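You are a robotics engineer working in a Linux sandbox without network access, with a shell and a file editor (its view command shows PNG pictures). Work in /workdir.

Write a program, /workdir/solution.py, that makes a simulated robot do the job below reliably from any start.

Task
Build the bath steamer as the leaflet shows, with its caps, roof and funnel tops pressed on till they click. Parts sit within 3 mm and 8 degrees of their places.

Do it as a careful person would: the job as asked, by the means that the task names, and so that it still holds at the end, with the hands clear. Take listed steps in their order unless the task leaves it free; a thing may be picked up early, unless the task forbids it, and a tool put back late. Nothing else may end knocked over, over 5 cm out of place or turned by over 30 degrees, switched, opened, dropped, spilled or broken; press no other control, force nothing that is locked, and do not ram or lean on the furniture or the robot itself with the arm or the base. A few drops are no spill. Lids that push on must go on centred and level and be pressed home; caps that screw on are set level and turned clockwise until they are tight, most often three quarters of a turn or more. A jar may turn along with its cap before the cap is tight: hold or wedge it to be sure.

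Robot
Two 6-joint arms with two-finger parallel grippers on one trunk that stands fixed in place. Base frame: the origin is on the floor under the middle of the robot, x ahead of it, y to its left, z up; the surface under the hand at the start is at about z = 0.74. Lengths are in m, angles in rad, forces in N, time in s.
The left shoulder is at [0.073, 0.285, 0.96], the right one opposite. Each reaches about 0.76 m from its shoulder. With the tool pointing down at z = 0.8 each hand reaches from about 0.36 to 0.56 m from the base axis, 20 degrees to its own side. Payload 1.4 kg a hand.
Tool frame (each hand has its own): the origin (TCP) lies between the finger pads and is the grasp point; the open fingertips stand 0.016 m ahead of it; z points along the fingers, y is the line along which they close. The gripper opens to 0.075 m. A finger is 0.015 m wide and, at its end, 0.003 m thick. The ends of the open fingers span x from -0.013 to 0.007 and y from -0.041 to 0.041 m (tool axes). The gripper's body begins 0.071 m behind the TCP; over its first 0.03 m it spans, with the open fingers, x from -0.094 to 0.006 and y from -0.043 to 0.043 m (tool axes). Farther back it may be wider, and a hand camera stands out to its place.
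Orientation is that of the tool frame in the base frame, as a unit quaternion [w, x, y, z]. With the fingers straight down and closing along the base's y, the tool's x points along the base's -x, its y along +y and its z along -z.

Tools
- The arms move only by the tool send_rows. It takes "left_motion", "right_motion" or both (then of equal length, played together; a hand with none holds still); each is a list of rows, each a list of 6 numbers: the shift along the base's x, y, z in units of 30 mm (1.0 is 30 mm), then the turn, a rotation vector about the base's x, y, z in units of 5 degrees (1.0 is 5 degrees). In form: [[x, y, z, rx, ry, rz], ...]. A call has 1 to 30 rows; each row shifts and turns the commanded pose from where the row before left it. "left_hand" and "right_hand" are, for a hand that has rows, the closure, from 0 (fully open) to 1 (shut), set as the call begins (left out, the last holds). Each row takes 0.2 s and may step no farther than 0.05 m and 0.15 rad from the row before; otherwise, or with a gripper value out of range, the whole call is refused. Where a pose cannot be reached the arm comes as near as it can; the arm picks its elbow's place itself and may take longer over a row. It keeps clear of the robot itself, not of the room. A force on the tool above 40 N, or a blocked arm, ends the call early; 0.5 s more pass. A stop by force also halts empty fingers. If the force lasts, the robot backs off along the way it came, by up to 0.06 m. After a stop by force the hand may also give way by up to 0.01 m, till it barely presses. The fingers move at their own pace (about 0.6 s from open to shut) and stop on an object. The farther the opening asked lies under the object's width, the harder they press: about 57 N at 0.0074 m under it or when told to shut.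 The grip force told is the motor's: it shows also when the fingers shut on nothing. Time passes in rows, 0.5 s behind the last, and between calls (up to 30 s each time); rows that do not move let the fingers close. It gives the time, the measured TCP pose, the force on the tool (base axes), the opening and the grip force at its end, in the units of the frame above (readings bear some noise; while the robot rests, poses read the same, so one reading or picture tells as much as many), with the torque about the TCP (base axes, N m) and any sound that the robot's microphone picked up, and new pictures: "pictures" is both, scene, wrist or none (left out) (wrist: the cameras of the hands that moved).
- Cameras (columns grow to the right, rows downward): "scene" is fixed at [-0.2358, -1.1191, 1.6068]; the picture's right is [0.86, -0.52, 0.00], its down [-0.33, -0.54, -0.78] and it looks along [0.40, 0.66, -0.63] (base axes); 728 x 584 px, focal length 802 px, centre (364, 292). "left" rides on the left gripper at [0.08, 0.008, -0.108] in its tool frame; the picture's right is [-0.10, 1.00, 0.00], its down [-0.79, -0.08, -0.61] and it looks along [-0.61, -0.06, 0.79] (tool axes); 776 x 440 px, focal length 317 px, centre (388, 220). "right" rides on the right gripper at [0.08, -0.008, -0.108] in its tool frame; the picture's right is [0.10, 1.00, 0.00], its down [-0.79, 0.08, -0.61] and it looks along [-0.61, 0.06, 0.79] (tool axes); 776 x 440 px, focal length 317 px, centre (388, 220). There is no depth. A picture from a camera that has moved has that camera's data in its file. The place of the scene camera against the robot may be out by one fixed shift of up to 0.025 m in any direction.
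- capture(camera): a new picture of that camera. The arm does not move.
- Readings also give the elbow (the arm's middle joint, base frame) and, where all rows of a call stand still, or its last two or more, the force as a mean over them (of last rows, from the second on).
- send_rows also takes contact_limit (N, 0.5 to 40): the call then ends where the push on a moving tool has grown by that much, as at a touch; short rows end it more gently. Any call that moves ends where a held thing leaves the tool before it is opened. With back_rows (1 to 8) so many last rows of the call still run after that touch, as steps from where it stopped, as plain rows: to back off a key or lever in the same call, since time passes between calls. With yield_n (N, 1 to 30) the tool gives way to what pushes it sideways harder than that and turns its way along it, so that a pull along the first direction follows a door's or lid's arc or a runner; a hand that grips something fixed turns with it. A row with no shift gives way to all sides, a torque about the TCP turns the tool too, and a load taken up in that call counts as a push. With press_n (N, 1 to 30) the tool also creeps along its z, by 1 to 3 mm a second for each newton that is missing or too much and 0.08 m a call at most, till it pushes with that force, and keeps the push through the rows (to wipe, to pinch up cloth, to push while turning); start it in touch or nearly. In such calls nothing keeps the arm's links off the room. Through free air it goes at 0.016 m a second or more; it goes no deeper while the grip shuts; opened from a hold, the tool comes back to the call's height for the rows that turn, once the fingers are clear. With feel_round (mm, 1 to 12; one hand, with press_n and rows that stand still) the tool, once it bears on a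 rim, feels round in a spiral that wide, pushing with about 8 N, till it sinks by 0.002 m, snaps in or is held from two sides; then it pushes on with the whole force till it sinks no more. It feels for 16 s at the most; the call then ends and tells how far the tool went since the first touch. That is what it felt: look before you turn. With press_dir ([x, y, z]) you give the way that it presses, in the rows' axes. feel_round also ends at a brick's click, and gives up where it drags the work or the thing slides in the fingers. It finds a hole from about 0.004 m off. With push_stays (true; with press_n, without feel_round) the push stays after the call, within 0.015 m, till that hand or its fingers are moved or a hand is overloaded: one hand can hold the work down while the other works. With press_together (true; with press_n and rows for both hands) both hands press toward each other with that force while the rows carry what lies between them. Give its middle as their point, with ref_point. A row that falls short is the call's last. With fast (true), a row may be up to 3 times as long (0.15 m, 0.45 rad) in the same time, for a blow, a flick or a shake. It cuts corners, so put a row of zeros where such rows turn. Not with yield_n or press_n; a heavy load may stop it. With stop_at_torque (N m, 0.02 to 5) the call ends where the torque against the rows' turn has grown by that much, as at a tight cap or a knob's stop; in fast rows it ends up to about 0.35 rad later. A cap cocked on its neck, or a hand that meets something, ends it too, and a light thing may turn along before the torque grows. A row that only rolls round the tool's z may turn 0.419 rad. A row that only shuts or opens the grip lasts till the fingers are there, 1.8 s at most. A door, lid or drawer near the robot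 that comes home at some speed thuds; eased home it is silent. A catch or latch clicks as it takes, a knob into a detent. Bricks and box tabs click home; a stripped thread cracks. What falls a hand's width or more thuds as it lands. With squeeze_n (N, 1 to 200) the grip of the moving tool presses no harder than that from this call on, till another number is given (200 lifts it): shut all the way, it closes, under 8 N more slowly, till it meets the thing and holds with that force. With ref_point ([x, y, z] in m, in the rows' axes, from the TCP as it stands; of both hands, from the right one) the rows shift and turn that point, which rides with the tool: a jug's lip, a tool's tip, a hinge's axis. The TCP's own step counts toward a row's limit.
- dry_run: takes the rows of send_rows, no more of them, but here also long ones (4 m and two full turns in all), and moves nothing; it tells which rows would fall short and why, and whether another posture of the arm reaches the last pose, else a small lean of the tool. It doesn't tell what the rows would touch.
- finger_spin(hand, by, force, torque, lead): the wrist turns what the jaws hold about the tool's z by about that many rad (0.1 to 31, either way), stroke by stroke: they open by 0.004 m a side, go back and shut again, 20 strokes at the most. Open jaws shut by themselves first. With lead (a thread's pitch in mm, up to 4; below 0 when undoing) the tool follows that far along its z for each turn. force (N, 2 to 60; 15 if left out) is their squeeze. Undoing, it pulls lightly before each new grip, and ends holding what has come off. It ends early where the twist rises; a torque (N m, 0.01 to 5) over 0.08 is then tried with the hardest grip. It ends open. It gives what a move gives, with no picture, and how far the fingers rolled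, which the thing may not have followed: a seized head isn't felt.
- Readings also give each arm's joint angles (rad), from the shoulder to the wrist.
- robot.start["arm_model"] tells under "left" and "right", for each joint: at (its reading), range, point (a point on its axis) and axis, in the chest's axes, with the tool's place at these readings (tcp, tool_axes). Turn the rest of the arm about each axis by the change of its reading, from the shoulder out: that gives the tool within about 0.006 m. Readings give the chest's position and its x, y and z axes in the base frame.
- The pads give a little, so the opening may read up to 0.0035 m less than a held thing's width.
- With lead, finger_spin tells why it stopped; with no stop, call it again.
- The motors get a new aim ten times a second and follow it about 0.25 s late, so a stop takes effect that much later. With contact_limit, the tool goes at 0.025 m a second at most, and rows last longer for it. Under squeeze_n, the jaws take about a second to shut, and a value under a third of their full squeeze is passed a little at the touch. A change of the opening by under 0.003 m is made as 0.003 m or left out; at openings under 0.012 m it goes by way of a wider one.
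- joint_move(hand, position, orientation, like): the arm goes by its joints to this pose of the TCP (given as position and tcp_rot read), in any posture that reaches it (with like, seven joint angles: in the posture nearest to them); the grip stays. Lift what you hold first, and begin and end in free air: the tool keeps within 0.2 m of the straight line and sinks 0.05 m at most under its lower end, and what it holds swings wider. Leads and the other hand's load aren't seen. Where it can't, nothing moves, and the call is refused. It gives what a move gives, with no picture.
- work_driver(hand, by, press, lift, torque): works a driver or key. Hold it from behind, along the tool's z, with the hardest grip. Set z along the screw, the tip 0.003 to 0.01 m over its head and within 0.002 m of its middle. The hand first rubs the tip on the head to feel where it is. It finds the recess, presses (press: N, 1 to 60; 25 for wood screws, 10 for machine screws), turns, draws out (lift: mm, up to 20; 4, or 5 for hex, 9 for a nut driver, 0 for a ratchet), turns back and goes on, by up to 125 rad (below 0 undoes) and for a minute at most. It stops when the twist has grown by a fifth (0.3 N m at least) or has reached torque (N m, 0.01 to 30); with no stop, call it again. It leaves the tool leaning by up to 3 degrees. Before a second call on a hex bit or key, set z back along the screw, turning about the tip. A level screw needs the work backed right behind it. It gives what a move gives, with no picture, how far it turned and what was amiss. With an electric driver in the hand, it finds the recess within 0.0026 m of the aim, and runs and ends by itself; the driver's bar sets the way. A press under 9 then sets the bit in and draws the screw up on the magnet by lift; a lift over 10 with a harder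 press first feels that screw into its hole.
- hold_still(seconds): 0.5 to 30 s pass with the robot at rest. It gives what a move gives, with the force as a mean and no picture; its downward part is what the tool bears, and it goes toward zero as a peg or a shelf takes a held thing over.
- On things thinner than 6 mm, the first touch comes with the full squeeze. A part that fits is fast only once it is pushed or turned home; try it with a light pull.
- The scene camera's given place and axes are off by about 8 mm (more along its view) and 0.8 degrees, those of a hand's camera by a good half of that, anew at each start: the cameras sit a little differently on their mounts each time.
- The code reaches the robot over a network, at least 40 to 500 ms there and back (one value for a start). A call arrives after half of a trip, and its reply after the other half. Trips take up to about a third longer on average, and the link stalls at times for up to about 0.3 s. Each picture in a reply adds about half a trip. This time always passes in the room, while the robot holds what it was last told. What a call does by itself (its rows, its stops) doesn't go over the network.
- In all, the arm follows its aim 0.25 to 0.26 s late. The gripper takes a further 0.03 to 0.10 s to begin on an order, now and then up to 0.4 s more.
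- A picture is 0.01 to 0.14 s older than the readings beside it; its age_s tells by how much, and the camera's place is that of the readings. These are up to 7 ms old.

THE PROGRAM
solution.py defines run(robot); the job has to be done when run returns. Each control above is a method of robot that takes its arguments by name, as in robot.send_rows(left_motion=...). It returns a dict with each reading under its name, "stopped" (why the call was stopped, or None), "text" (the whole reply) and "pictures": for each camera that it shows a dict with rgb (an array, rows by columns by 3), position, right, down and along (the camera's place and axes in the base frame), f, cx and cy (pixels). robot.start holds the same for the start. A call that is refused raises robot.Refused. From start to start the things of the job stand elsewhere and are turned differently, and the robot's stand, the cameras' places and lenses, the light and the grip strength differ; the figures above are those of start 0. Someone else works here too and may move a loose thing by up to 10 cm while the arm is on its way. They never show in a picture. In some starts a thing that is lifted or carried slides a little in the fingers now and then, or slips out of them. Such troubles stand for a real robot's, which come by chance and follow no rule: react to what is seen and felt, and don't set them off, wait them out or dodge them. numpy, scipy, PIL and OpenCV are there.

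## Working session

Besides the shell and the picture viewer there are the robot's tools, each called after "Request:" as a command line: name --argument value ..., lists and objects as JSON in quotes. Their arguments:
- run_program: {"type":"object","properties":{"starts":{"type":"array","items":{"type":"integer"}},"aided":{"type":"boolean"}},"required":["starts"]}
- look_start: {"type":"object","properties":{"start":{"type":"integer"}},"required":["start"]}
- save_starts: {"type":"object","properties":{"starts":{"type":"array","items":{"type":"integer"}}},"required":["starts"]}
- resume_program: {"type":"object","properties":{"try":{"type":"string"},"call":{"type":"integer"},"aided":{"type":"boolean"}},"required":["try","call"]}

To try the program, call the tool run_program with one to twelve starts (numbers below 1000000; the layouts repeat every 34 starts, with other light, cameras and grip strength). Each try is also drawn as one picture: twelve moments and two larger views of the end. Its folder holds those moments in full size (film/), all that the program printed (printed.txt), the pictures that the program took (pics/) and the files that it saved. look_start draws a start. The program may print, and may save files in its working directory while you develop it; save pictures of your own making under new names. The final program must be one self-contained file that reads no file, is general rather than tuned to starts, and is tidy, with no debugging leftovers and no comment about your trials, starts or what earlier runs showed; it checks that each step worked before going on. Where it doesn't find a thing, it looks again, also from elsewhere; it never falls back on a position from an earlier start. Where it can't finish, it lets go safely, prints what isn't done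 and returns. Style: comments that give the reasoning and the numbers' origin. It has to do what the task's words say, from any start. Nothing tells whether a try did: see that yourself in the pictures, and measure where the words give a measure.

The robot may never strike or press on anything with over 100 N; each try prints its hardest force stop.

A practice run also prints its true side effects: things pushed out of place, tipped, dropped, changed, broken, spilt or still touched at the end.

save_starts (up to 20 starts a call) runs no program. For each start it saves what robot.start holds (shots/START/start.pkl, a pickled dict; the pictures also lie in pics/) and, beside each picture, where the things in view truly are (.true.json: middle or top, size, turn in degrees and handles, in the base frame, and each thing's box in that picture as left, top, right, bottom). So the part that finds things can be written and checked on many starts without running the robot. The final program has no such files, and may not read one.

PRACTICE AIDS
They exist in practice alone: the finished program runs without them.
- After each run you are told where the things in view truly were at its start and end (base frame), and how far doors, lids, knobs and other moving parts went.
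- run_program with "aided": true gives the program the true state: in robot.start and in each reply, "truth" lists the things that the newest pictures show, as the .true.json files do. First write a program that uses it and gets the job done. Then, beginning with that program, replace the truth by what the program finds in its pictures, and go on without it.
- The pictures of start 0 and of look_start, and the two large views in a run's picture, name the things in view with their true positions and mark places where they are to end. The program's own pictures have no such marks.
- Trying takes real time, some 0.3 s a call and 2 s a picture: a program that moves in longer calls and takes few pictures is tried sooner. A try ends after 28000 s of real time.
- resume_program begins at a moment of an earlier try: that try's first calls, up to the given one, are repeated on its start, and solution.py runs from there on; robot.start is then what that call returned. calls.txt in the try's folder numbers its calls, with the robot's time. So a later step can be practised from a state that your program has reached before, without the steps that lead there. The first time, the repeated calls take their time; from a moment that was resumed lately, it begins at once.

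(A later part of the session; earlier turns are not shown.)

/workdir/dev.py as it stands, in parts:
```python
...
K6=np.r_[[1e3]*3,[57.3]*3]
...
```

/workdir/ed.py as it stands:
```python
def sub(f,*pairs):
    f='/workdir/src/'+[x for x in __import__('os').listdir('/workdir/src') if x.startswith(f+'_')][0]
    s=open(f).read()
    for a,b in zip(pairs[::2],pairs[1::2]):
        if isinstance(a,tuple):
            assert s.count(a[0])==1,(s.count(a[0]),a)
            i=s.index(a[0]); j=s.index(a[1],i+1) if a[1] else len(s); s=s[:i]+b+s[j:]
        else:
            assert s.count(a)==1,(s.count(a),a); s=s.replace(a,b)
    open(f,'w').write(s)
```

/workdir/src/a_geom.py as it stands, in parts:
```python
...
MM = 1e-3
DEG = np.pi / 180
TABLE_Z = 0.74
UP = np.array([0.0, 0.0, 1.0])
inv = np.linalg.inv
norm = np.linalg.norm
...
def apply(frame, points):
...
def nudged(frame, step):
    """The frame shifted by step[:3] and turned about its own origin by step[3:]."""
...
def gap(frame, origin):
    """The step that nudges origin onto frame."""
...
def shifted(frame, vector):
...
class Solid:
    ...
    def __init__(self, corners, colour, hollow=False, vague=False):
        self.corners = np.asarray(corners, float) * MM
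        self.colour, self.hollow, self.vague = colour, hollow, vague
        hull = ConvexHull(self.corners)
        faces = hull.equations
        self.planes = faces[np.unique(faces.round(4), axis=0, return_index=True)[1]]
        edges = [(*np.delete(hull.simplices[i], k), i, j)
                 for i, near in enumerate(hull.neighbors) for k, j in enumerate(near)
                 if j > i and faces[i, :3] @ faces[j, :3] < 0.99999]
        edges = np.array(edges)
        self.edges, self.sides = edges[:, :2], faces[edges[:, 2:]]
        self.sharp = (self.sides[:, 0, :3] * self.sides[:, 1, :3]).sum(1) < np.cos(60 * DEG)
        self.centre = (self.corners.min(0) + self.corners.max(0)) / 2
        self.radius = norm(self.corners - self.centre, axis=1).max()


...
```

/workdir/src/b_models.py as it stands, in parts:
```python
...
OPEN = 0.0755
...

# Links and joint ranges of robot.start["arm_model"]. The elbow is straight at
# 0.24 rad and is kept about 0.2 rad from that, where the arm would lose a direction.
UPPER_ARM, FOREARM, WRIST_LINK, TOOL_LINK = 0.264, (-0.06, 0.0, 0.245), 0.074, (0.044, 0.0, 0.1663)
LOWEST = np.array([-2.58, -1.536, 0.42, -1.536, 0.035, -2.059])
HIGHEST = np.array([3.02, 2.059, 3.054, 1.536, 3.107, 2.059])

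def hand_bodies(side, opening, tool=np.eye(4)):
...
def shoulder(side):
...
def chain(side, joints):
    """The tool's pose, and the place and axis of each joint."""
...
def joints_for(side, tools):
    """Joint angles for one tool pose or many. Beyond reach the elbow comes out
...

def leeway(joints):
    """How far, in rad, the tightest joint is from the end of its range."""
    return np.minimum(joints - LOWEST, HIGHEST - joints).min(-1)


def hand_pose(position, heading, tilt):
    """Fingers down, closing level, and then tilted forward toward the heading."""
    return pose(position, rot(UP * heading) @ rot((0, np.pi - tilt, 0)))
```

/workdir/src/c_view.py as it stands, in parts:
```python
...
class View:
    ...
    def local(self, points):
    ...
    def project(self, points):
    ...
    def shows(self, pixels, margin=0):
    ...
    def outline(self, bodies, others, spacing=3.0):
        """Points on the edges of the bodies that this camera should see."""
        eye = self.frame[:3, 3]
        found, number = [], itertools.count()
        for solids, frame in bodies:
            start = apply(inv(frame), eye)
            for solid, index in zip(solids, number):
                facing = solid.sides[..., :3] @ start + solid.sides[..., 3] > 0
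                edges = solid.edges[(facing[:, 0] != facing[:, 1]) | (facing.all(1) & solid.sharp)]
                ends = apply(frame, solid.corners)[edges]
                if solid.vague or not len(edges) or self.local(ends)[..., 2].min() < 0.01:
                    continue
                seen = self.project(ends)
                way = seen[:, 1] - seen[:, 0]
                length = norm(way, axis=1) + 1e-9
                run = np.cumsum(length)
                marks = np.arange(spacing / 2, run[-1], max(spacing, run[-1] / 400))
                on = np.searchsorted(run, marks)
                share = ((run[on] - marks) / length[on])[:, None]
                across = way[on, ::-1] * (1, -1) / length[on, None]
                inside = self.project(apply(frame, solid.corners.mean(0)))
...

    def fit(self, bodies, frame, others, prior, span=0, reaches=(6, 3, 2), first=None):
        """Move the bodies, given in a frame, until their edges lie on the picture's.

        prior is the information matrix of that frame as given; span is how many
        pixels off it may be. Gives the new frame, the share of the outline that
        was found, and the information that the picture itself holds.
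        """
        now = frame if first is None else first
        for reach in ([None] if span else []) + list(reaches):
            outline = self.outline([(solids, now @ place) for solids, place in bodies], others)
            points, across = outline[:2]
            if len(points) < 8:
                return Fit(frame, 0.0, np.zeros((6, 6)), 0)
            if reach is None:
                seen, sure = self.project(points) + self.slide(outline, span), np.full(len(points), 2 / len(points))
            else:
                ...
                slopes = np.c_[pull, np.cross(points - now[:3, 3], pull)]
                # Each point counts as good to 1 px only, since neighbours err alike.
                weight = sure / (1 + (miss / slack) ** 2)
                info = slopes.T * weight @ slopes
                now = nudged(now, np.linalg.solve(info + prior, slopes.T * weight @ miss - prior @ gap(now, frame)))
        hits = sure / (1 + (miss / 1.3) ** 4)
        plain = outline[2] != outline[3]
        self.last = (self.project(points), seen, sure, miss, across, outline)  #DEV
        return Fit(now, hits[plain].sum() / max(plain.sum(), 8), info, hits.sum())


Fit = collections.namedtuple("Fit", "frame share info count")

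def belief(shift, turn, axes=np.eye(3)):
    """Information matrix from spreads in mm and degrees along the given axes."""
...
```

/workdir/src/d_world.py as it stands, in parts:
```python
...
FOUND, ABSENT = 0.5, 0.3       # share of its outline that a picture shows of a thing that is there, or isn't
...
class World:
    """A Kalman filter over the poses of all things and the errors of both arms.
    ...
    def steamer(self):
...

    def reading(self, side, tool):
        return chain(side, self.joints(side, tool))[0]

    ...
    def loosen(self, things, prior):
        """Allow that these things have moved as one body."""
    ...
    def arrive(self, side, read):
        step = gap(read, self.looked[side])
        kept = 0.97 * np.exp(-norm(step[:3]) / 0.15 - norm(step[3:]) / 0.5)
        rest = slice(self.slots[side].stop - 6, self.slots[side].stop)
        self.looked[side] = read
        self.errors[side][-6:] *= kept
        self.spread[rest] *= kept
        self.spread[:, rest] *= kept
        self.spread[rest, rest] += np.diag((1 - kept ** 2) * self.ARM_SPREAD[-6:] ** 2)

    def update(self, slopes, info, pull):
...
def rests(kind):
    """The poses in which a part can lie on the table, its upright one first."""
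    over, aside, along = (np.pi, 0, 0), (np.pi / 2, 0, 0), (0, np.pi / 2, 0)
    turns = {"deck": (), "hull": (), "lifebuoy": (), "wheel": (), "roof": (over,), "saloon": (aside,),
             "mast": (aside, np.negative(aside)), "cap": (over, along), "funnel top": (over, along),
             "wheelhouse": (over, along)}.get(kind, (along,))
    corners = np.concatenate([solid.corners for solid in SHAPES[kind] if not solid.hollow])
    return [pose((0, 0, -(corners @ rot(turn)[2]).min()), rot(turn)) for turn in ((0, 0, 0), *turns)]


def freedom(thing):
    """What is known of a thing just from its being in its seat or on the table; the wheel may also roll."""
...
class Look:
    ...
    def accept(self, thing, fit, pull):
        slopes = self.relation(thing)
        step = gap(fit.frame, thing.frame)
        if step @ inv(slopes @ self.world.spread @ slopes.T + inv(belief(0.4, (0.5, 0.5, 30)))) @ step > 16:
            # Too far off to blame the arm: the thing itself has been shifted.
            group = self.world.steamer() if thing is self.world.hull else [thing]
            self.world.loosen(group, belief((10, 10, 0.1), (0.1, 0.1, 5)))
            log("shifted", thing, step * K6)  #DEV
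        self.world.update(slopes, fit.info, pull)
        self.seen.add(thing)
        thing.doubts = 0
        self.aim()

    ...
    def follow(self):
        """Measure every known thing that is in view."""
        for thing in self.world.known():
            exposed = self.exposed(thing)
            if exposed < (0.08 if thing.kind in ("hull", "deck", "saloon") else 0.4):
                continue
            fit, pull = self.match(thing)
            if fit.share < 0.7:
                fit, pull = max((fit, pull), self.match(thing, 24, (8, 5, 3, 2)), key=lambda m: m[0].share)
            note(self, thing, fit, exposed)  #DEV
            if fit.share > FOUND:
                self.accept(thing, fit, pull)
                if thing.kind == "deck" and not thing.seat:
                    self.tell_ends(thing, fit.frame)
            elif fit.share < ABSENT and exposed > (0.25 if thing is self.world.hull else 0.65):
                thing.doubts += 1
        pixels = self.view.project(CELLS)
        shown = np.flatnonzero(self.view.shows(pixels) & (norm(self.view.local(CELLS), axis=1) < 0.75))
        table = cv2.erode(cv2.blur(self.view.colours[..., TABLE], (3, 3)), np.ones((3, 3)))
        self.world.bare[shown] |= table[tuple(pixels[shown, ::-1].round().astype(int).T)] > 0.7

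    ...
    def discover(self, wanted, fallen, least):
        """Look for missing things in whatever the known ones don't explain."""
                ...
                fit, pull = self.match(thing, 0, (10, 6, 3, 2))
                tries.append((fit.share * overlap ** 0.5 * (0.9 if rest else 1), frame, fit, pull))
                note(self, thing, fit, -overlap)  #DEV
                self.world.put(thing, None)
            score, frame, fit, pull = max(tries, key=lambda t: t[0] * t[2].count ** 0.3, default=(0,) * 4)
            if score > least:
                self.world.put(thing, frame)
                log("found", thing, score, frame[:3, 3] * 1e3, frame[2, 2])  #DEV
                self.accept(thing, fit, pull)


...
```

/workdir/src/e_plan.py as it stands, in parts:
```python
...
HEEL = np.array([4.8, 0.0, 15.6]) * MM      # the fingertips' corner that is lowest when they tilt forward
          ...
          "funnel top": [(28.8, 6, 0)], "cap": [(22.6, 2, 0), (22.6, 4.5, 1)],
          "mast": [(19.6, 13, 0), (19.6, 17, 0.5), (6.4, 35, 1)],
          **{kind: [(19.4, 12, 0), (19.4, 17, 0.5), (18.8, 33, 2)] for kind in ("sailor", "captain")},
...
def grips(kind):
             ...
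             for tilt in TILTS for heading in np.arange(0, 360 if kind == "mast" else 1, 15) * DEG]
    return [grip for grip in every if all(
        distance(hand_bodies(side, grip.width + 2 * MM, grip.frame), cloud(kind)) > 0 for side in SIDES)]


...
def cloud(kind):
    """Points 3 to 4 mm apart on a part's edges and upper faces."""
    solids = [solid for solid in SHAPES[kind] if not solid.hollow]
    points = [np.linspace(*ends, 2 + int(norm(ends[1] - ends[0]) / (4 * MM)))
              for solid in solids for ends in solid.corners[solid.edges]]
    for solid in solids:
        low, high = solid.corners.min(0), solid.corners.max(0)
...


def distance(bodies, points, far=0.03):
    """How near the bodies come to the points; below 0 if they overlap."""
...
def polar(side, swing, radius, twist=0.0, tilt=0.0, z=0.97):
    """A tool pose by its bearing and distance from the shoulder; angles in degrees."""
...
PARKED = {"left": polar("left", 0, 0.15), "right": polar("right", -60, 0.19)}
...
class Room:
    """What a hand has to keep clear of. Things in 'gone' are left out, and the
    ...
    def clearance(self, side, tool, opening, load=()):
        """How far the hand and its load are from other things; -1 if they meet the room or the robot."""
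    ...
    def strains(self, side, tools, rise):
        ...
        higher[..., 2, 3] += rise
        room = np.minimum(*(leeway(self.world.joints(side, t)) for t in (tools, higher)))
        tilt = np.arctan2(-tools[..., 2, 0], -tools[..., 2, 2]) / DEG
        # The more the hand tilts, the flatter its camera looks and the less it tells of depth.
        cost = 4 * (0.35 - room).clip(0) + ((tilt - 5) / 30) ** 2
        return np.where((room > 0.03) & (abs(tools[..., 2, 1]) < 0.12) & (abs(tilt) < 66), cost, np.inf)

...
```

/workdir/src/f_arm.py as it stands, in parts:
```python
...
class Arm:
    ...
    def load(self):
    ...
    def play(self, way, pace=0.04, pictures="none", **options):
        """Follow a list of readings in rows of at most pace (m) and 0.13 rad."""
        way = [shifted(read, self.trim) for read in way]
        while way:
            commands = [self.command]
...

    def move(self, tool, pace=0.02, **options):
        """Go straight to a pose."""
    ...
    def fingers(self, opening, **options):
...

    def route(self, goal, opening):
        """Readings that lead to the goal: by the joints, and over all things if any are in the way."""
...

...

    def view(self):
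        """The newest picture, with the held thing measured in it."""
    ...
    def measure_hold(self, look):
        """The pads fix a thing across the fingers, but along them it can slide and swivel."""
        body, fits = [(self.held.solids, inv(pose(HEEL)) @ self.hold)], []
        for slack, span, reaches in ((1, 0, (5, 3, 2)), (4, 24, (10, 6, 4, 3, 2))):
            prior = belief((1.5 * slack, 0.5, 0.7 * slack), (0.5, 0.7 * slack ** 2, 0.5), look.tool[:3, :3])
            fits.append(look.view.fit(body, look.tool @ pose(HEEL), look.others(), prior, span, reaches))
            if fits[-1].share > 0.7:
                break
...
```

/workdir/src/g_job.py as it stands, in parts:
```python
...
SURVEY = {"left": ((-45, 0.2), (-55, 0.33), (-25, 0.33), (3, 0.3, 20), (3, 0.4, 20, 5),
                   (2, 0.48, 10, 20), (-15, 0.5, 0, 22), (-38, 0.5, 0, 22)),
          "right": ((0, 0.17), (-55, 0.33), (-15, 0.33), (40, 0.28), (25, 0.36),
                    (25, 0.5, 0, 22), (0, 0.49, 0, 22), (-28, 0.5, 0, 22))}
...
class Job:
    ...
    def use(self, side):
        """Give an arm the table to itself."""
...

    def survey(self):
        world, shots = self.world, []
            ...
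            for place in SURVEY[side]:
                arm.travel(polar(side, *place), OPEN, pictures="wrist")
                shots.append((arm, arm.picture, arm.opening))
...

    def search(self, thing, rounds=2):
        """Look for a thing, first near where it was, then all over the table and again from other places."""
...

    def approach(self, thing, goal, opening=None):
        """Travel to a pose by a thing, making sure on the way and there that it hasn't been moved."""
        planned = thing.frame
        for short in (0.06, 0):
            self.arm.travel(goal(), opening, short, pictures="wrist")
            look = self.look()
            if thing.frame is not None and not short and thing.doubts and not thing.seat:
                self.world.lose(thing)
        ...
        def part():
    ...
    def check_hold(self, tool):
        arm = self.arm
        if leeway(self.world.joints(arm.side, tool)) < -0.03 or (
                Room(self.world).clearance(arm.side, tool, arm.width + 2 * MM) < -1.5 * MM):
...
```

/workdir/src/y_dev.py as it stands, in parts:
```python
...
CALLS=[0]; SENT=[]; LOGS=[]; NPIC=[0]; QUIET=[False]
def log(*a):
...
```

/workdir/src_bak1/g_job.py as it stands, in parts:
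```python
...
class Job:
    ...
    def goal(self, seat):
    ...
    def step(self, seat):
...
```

View /workdir/v/m.png

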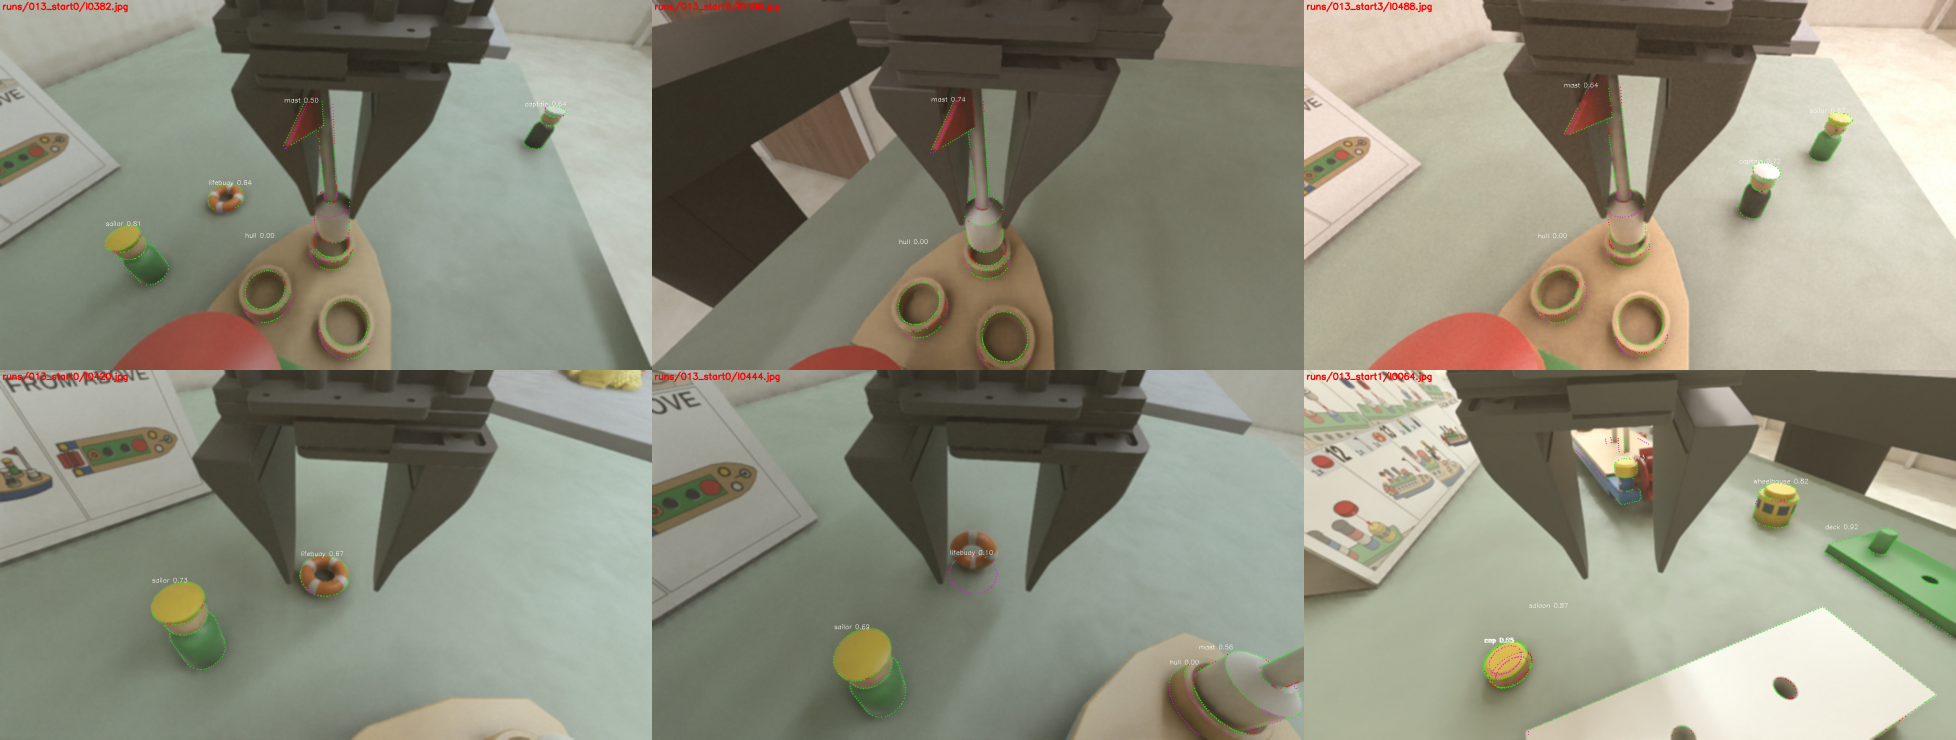

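```bash
cd /workdir && python3 - <<'E'
from ed import sub
sub('a','''        edges = np.array(edges)
        self.edges, self.sides = edges[:, :2], faces[edges[:, 2:]]
''','''        # Edges are cut into short pieces, so that those outside a picture can be left out.
        pieces = [(ends, faces[[i, j]]) for a, b, i, j in edges for ends in itertools.pairwise(
            np.linspace(*self.corners[[a, b]], 2 + int(norm(self.corners[a] - self.corners[b]) / (12 * MM))))]
        self.edges, self.sides = map(np.array, zip(*pieces))
''')
sub('c','''                edges = solid.edges[(facing[:, 0] != facing[:, 1]) | (facing.all(1) & solid.sharp)]
                ends = apply(frame, solid.corners)[edges]
                if solid.vague or not len(edges) or self.local(ends)[..., 2].min() < 0.01:
                    continue
''','''                ends = apply(frame, solid.edges[(facing[:, 0] != facing[:, 1]) | (facing.all(1) & solid.sharp)])
                ends = ends[(self.local(ends)[..., 2] > 0.015).all(1) & self.shows(self.project(ends)).any(1)]
                if solid.vague or not len(ends):
                    continue
''','''info, hits.sum())''','''info, (hits - 0.3).sum())''',
'''Fit = collections.namedtuple("Fit", "frame share info count")''','''Fit = collections.namedtuple("Fit", "frame share info support")''',
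'''        pixels off it may be. Gives the new frame, the share of the outline that
        was found, and the information that the picture itself holds.''','''        pixels off it may be. Gives the new frame, the share of the outline that
        was found, the information that the picture itself holds, and the number
        of edge points that it bears out, less what chance gives.''',
''', reaches=(6, 3, 2), first=None):''',''', reaches=(6, 3, 2)):''','''now = frame if first is None else first''','now = frame')
sub('b','''# Links and joint ranges of robot.start["arm_model"]. The elbow is straight at
# 0.24 rad and is kept about 0.2 rad from that, where the arm would lose a direction.''',
'''# Links and joint ranges of robot.start["arm_model"]. The elbow is straight at 0.24 rad
# and is kept away from that, where the arm loses a direction and friction reads as
# a great force. The wrist is kept 0.1 rad from its stop, as its true angle is only estimated.''',
'0.42, -1.536','0.5, -1.47','3.054, 1.536,','3.054, 1.47,',
('def leeway(joints):','def hand_pose'),'')
sub('d','''    def reading(self, side, tool):''','''    def leeway(self, side, tools):
        """How far, in rad, the tightest joint is from the end of its range, as read or in truth."""
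        joints = np.array([self.joints(side, tools), joints_for(side, tools)])
        return np.minimum(joints - LOWEST, HIGHEST - joints).min((0, -1))

    def reading(self, side, tool):''',
'''            # Too far off to blame the arm: the thing itself has been shifted.
            group = self.world.steamer() if thing is self.world.hull else [thing]
            self.world.loosen(group, belief((10, 10, 0.1), (0.1, 0.1, 5)))
''','''            # Four spreads off: the thing has been shifted, or the arm errs more than usual here.
            self.world.loosen(self.world.steamer() if thing is self.world.hull else [thing], 10 * freedom(thing))
            self.world.distrust(self.side, norm(step[:3]) / (2 * MM))
''',
'''        self.spread[rest, rest] += np.diag((1 - kept ** 2) * self.ARM_SPREAD[-6:] ** 2)
''','''        self.distrust(side, np.sqrt(1 - kept ** 2))

    def distrust(self, side, times):
        rest = slice(self.slots[side].stop - 6, self.slots[side].stop)
        self.spread[rest, rest] += np.diag((times * self.ARM_SPREAD[-6:]) ** 2)
''',
'''            elif fit.share < ABSENT and exposed > (0.25 if thing is self.world.hull else 0.65):
''','''            elif (fit.share < ABSENT and fit.support < 0 and norm(self.view.local(thing.frame[:3, 3])) < 0.42
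                  and exposed > (0.2 if thing is self.world.hull else 0.65)):
''',
'''                tries.append((fit.share * overlap ** 0.5 * (0.9 if rest else 1), frame, fit, pull))
''','''                if fit.share * overlap ** 0.5 > least:       # an upright part is likelier than a fallen one
                    tries.append((fit.support * fit.share * overlap * (0.8 if rest else 1), frame, fit, pull))
''',
'''            score, frame, fit, pull = max(tries, key=lambda t: t[0] * t[2].count ** 0.3, default=(0,) * 4)
            if score > least:
''','''            if tries:
                _, frame, fit, pull = max(tries, key=lambda t: t[0])
''','log("found", thing, score,','log("found", thing, fit.share,',
'"lifebuoy": (), ','')
sub('e','''    points = [np.linspace(*ends, 2 + int(norm(ends[1] - ends[0]) / (4 * MM)))
              for solid in solids for ends in solid.corners[solid.edges]]
''','''    points = [np.linspace(*ends, 4) for solid in solids for ends in solid.edges]
''',
'''np.minimum(*(leeway(self.world.joints(side, t)) for t in (tools, higher)))''','''self.world.leeway(side, np.array([tools, higher])).min(0)''',
'''cost = 4 * (0.35 - room).clip(0)''','''cost = 5 * (0.3 - room).clip(0)''','(room > 0.03)','(room > 0.01)',
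'''"mast": [(19.6, 13, 0), (19.6, 17, 0.5), (6.4, 35, 1)]''','''"mast": [(19.6, 13, 0), (19.6, 17, 0.3), (6.4, 35, 1)]''',
'''    return [grip for grip in every if all(
        distance(hand_bodies(side, grip.width + 2 * MM, grip.frame), cloud(kind)) > 0 for side in SIDES)]
''','''    if kind != "mast":
        return every
    aloft = cloud(kind)[cloud(kind)[:, 2] > 70 * MM]       # its top and its pennant must not touch the hand
    return [grip for grip in every if all(
        distance(hand_bodies(side, grip.width, grip.frame), aloft) > min(0.2 * grip.width, 4 * MM) for side in SIDES)]
''')
sub('f',
'''        way = [shifted(read, self.trim) for read in way]
''','''        # A picture is older than the readings beside it, so the arm first comes to rest.
        way = [shifted(read, self.trim) for read in way + way[-1:] * 2 * (pictures != "none")]
''','tries=4','tries=6',
('    def route(','    def view('),
'''    def raised(self, tool, height):
        """The pose that much higher, leaned outward as far as the wrist then needs."""
        axis = np.cross(tool[:3, 3] - shoulder(self.side), UP)
        tools = np.array([nudged(tool, np.r_[UP * height, axis / norm(axis) * lean * DEG])
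                          for lean in (*range(0, 46, 2), *range(-2, -20, -2))])
        return tools[np.minimum(self.world.leeway(self.side, tools), min(height, 0.05)).argmax()]

    def route(self, goal, opening):
        """Poses that lead to the goal: straight up as far as needed, across by the joints, and straight down."""
        world, side, room, start = self.world, self.side, Room(self.world), self.tool

        def climb(tool, level):
            height = max(level - tool[2, 3], 0)
            return [tool] + [self.raised(tool, h) for h in np.linspace(0, height, 1 + int(np.ceil(height / 0.025)))[1:]]

        def across(a, b):
            ends = world.joints(side, np.array([a, b]))
            count = 3 + int(max(norm(gap(b, a)[:3]) / 0.03, np.ptp(ends, axis=0).max() / 0.11))
            return [world.tool(side, chain(side, joints)[0])[0] for joints in np.linspace(*ends, count)[1:-1]]

        def risk(way):
            """By how much a way lacks 2 cm of clearance; right over its ends less will do."""
            aside = [min(norm(gap(tool, end) * (1, 1, 0, 0.1, 0.1, 0.1)) for end in (start, goal)) for tool in way]
            clear = np.array([room.clearance(side, tool, opening, self.load) for tool in way])
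            return (np.minimum(0.02, 0.5 * np.array(aside)) - clear).clip(0).sum() + 0.1 * (clear < 0).sum()

        ways = []
        levels = np.arange(max(start[2, 3], goal[2, 3]) - 0.06, 1.02, 0.03)
        for drawn_in, level in itertools.product((False, True), [min(start[2, 3], goal[2, 3]) + 0.02, *levels]):
            up, down = climb(start, level), climb(goal, level)
            stops = [up[-1], down[-1]]
            if drawn_in:       # round the leaflet, and away from the wall while the hand turns
                joints = world.joints(side, np.array(stops))
                joints[:, 0], joints[:, 1:5] = np.minimum(joints[:, 0].mean(), 0.5), (0.15, 1.6, 1.25, np.pi / 2)
                joints[:, 0] = joints[:, 0].clip(0.35 if side == "left" else -1)
                stops[1:1] = [chain(side, q)[0] for q in joints]
            middle = [tool for a, b in itertools.pairwise(stops) for tool in across(a, b)]
            # Each corner is given twice, as the lagging arm would cut it.
            ways.append((risk(middle), up[1:] + up[1:][-1:] + middle + down[1:][-1:] + down[::-1]))
            if ways[-1][0] < 0.002:
                break
        worst, way = min(ways, key=lambda way: way[0])
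        if worst > 0.02 or drawn_in: log("poor route", CALLS[0], float(worst), len(ways))  #DEV
        return way

    def travel(self, goal, opening=None, **options):
        way = self.route(goal, max(self.opening, opening or 0))
        self.trim[:] = 0
        self.play([self.world.reading(self.side, tool) for tool in way], 0.045, opening=opening, **options)
        # Friction leaves the arm up to 3 mm and 0.6 degrees off; the rest is a wrong idea of its command.
        miss, slack = gap(self.read, self.command), np.repeat((3 * MM, 0.6 * DEG), 3)
        if norm(miss / slack) > 3: log("  ! off", CALLS[0], miss * K6, self.force)  #DEV
        self.command = nudged(self.command, miss - miss.clip(-slack, slack))

    def rise(self, height, **options):
        """Go straight up from where the hand is, which also ends any push downward."""
        start = self.world.tool(self.side, shifted(self.command, -self.trim))[0]
        start[2, 3] = self.tool[2, 3]
        self.move(self.raised(start, height) if self.world.leeway(self.side, shifted(start, UP * height)) < -0.03
                  else shifted(start, UP * height), 0.012, **options)

''',
'''            prior = belief((1.5 * slack, 0.5, 0.7 * slack), (0.5, 0.7 * slack ** 2, 0.5), look.tool[:3, :3])
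''','''            prior = belief((1.5 * slack, 0.5, 0.7 * slack), (0.5, 0.7 * slack ** 2, 0.5), look.tool[:3, :3])
            prior = inv(inv(prior) + np.outer(spin, spin))
''',
'''        body, fits = [''','''        part = look.tool @ self.hold      # nor do they set how a round body is turned about its axis
        axis = part[:3, 1 if self.held.kind == "wheel" else 2] * (5 * DEG if self.held.kind in ("wheel", "mast") else 0)
        spin = np.r_[np.cross(axis, apply(look.tool, HEEL) - part[:3, 3]), axis]
        body, fits = [''')
sub('g','leeway(self.world.joints(arm.side, tool)) < -0.03','self.world.leeway(arm.side, tool) < -0.05',
'''        for short in (0.06, 0):
            self.arm.travel(goal(), opening, short, pictures="wrist")
            look = self.look()
            if thing.frame is not None and not short and''','''        for height in (0.05, 0):
            self.arm.travel(self.arm.raised(goal(), height) if height else goal(), opening, pictures="wrist")
            self.look()
            if thing.frame is not None and not height and''',
('    def search(','    def approach('),'''    def views_of(self, point):
        """Poses from which a hand sees a point of the table from near, just ahead of its fingers."""
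        room, views = Room(self.world), []
        for twist, back in ((0, 0.04), (50, 0.0), (-50, 0.0), (0, 0.14)):
            for side in sorted(SIDES, key=lambda side: norm(point - shoulder(side)) - 0.1 * (side == self.arm.side)):
                x, y, _ = point - shoulder(side)
                tool = polar(side, np.arctan2(y, x) / DEG, np.clip(np.hypot(x, y) - back, 0.17, 0.58), twist, z=0.87)
                tool = self.arms[side].raised(tool, 0.05)
                if self.world.leeway(side, tool) > 0 and room.clearance(side, tool, OPEN) > 0.015:
                    views.append((side, tool))
                    break
        return views

    def search(self, thing, rounds):
        """Look for a thing, first where it was, then all over the table and again from other places."""
        where = np.array([0.35, 0, TABLE_Z]) if thing.last is None else thing.last[:3, 3]
        near = [] if thing.last is None else self.views_of(where)
        for swing, z in ((0, 0.97), (-8, 0.93))[:rounds]:
            views = [(side, self.lookout(side, place[0] + swing, *place[1:], z=z))
                     for side in SIDES for place in SURVEY[side]]
            while views and thing.frame is None:
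                views.sort(key=lambda view: norm(view[1][:2, 3] - where[:2]) + 0.15 * (view[0] != self.arm.side))
                side, tool = (near or views).pop(0)
                self.use(side).travel(tool, OPEN, pictures="wrist")
                self.look()
        return thing.frame is not None

''','''arm.travel(polar(side, *place), OPEN''','''arm.travel(self.lookout(side, *place), OPEN''',
'''    def survey(self):''','''    def lookout(self, side, *place, z=0.97):
        return self.arms[side].raised(polar(side, *place, z=z - 0.1), 0.1)

    def survey(self):''')
E
python3 --version; cat > t5.py <<'E'
from dev import *
np.set_printoptions(precision=2)
W=World()
class R: start=pickle.load(open('shots/0/start.pkl','rb')); Refused=KeyError
job=Job(R)
for s in SIDES:
    print(s,'park',joints_for(s,PARKED[s]))
    for p in SURVEY[s]: print(p,joints_for(s,polar(s,*p)),joints_for(s,job.lookout(s,*p)))
E
python3 t5.py; ls runs/013_start3/pics | sed -n '1,4p;400,404p'; cat runs/013_start3/pics/$(ls runs/013_start3/pics | grep json | sed -n 200p)
```

```text
Python 3.13.15
left park [-0.   -0.3   2.12  1.32  1.57 -0.  ]
(-45, 0.2) [ 0.79 -0.11  1.97  1.28  1.57 -0.  ] [ 0.79 -0.11  1.97  1.28  1.57 -0.  ]
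(-55, 0.33) [ 0.96  0.4   1.39  1.36  1.57 -0.  ] [ 0.96  0.4   1.39  1.36  1.57 -0.  ]
(-25, 0.33) [0.44 0.4  1.39 1.36 1.57 0.  ] [0.44 0.4  1.39 1.36 1.57 0.  ]
(3, 0.3, 20) [-0.1   0.27  1.56  1.31  1.57  0.31] [-0.1   0.27  1.56  1.31  1.57  0.31]
(3, 0.4, 20, 5) [-0.08  0.61  1.05  1.4   1.6   0.32] [-0.08  0.61  1.05  1.4   1.6   0.32]
(2, 0.48, 10, 20) [-0.03  0.71  0.89  1.19  1.63  0.17] [-0.03  0.71  0.89  1.19  1.63  0.17]
(-15, 0.5, 0, 22) [ 0.26  0.78  0.78  1.2   1.57 -0.  ] [ 0.26  0.78  0.78  1.2   1.57 -0.  ]
(-38, 0.5, 0, 22) [0.66 0.78 0.78 1.2  1.57 0.  ] [0.66 0.78 0.78 1.2  1.57 0.  ]
right park [-1.05 -0.14  2.    1.29  1.57  0.  ]
(0, 0.17) [ 0.   -0.22  2.06  1.3   1.57  0.  ] [ 0.   -0.22  2.06  1.3   1.57  0.  ]
(-55, 0.33) [-0.96  0.4   1.39  1.36  1.57  0.  ] [-0.96  0.4   1.39  1.36  1.57  0.  ]
(-15, 0.33) [-0.26  0.4   1.39  1.36  1.57  0.  ] [-0.26  0.4   1.39  1.36  1.57  0.  ]
(40, 0.28) [ 0.7   0.2   1.65  1.3   1.57 -0.  ] [ 0.7   0.2   1.65  1.3   1.57 -0.  ]
(25, 0.36) [0.44 0.53 1.2  1.42 1.57 0.  ] [0.44 0.53 1.2  1.42 1.57 0.  ]
(25, 0.5, 0, 22) [0.44 0.78 0.78 1.2  1.57 0.  ] [0.44 0.78 0.78 1.2  1.57 0.  ]
(0, 0.49, 0, 22) [0.   0.72 0.89 1.15 1.57 0.  ] [0.   0.72 0.89 1.15 1.57 0.  ]
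(-28, 0.5, 0, 22) [-0.49  0.78  0.78  1.2   1.57  0.  ] [-0.49  0.78  0.78  1.2   1.57  0.  ]
000_left.json
000_left.png
000_right.json
000_right.png
616_left.png
617_left.json
617_left.png
619_right.json
619_right.png
{"position": [0.3807, 0.2396, 1.0267], "right": [-0.1712, 0.9853, -0.0019], "down": [0.6375, 0.1121, 0.7622], "along": [0.7512, 0.1293, -0.6473], "f": 316.8, "cx": 388.0, "cy": 220.0, "age_s": 0.032}
```

```bash
cd /workdir && python3 build.py && wc -l src/*.py solution.py && cat build.py lg.sh ed.py && ls runs | tail -20
```

```text
1806 lines
   140 src/a_geom.py
   161 src/b_models.py
   230 src/c_view.py
   319 src/d_world.py
   359 src/e_plan.py
   195 src/f_arm.py
   337 src/g_job.py
    65 src/y_dev.py
  1806 solution.py
  3612 total
import glob,sys,re
# usage: build.py [final | extra.py]
arg=sys.argv[1] if len(sys.argv)>1 else None
s=''.join(open(f).read() for f in sorted(glob.glob('/workdir/src/[a-x]_*.py')))
if arg=='final': s=''.join(l for l in s.splitlines(True) if '#DEV' not in l)
else:
    s+=open('/workdir/src/y_dev.py').read()
    if arg: s+=open(arg).read()
compile(s,'solution.py','exec')
open('/workdir/solution.py','w').write(s); print(len(s.splitlines()),'lines')
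for d in "$@"; do echo "== $d"; sed -n '/^missing/,$p' $d/log.txt > /tmp/l.txt; [ -s /tmp/l.txt ] || cp $d/log.txt /tmp/l.txt; grep -v -E "^  (h|p|at|width|hold|sits|look) |deck votes|snap|stops so far|^shifted" /tmp/l.txt | awk '/ True call /{last=$0; next} {if(last) print last; last=""; print}' | cut -c1-170 | head -${N:-40}; done
def sub(f,*pairs):
    f='/workdir/src/'+[x for x in __import__('os').listdir('/workdir/src') if x.startswith(f+'_')][0]
    s=open(f).read()
    for a,b in zip(pairs[::2],pairs[1::2]):
        if isinstance(a,tuple):
            assert s.count(a[0])==1,(s.count(a[0]),a)
            i=s.index(a[0]); j=s.index(a[1],i+1) if a[1] else len(s); s=s[:i]+b+s[j:]
        else:
            assert s.count(a)==1,(s.count(a),a); s=s.replace(a,b)
    open(f,'w').write(s)
005_start0
006_start0
007_start0
007_start26
007_start29
008_start23
008_start3
009_start1
010_start1
011_start1
012_start1
013_start0
013_start1
013_start2
013_start3
014_start3
015_start3
016_start3
017_start3
018_start3
```

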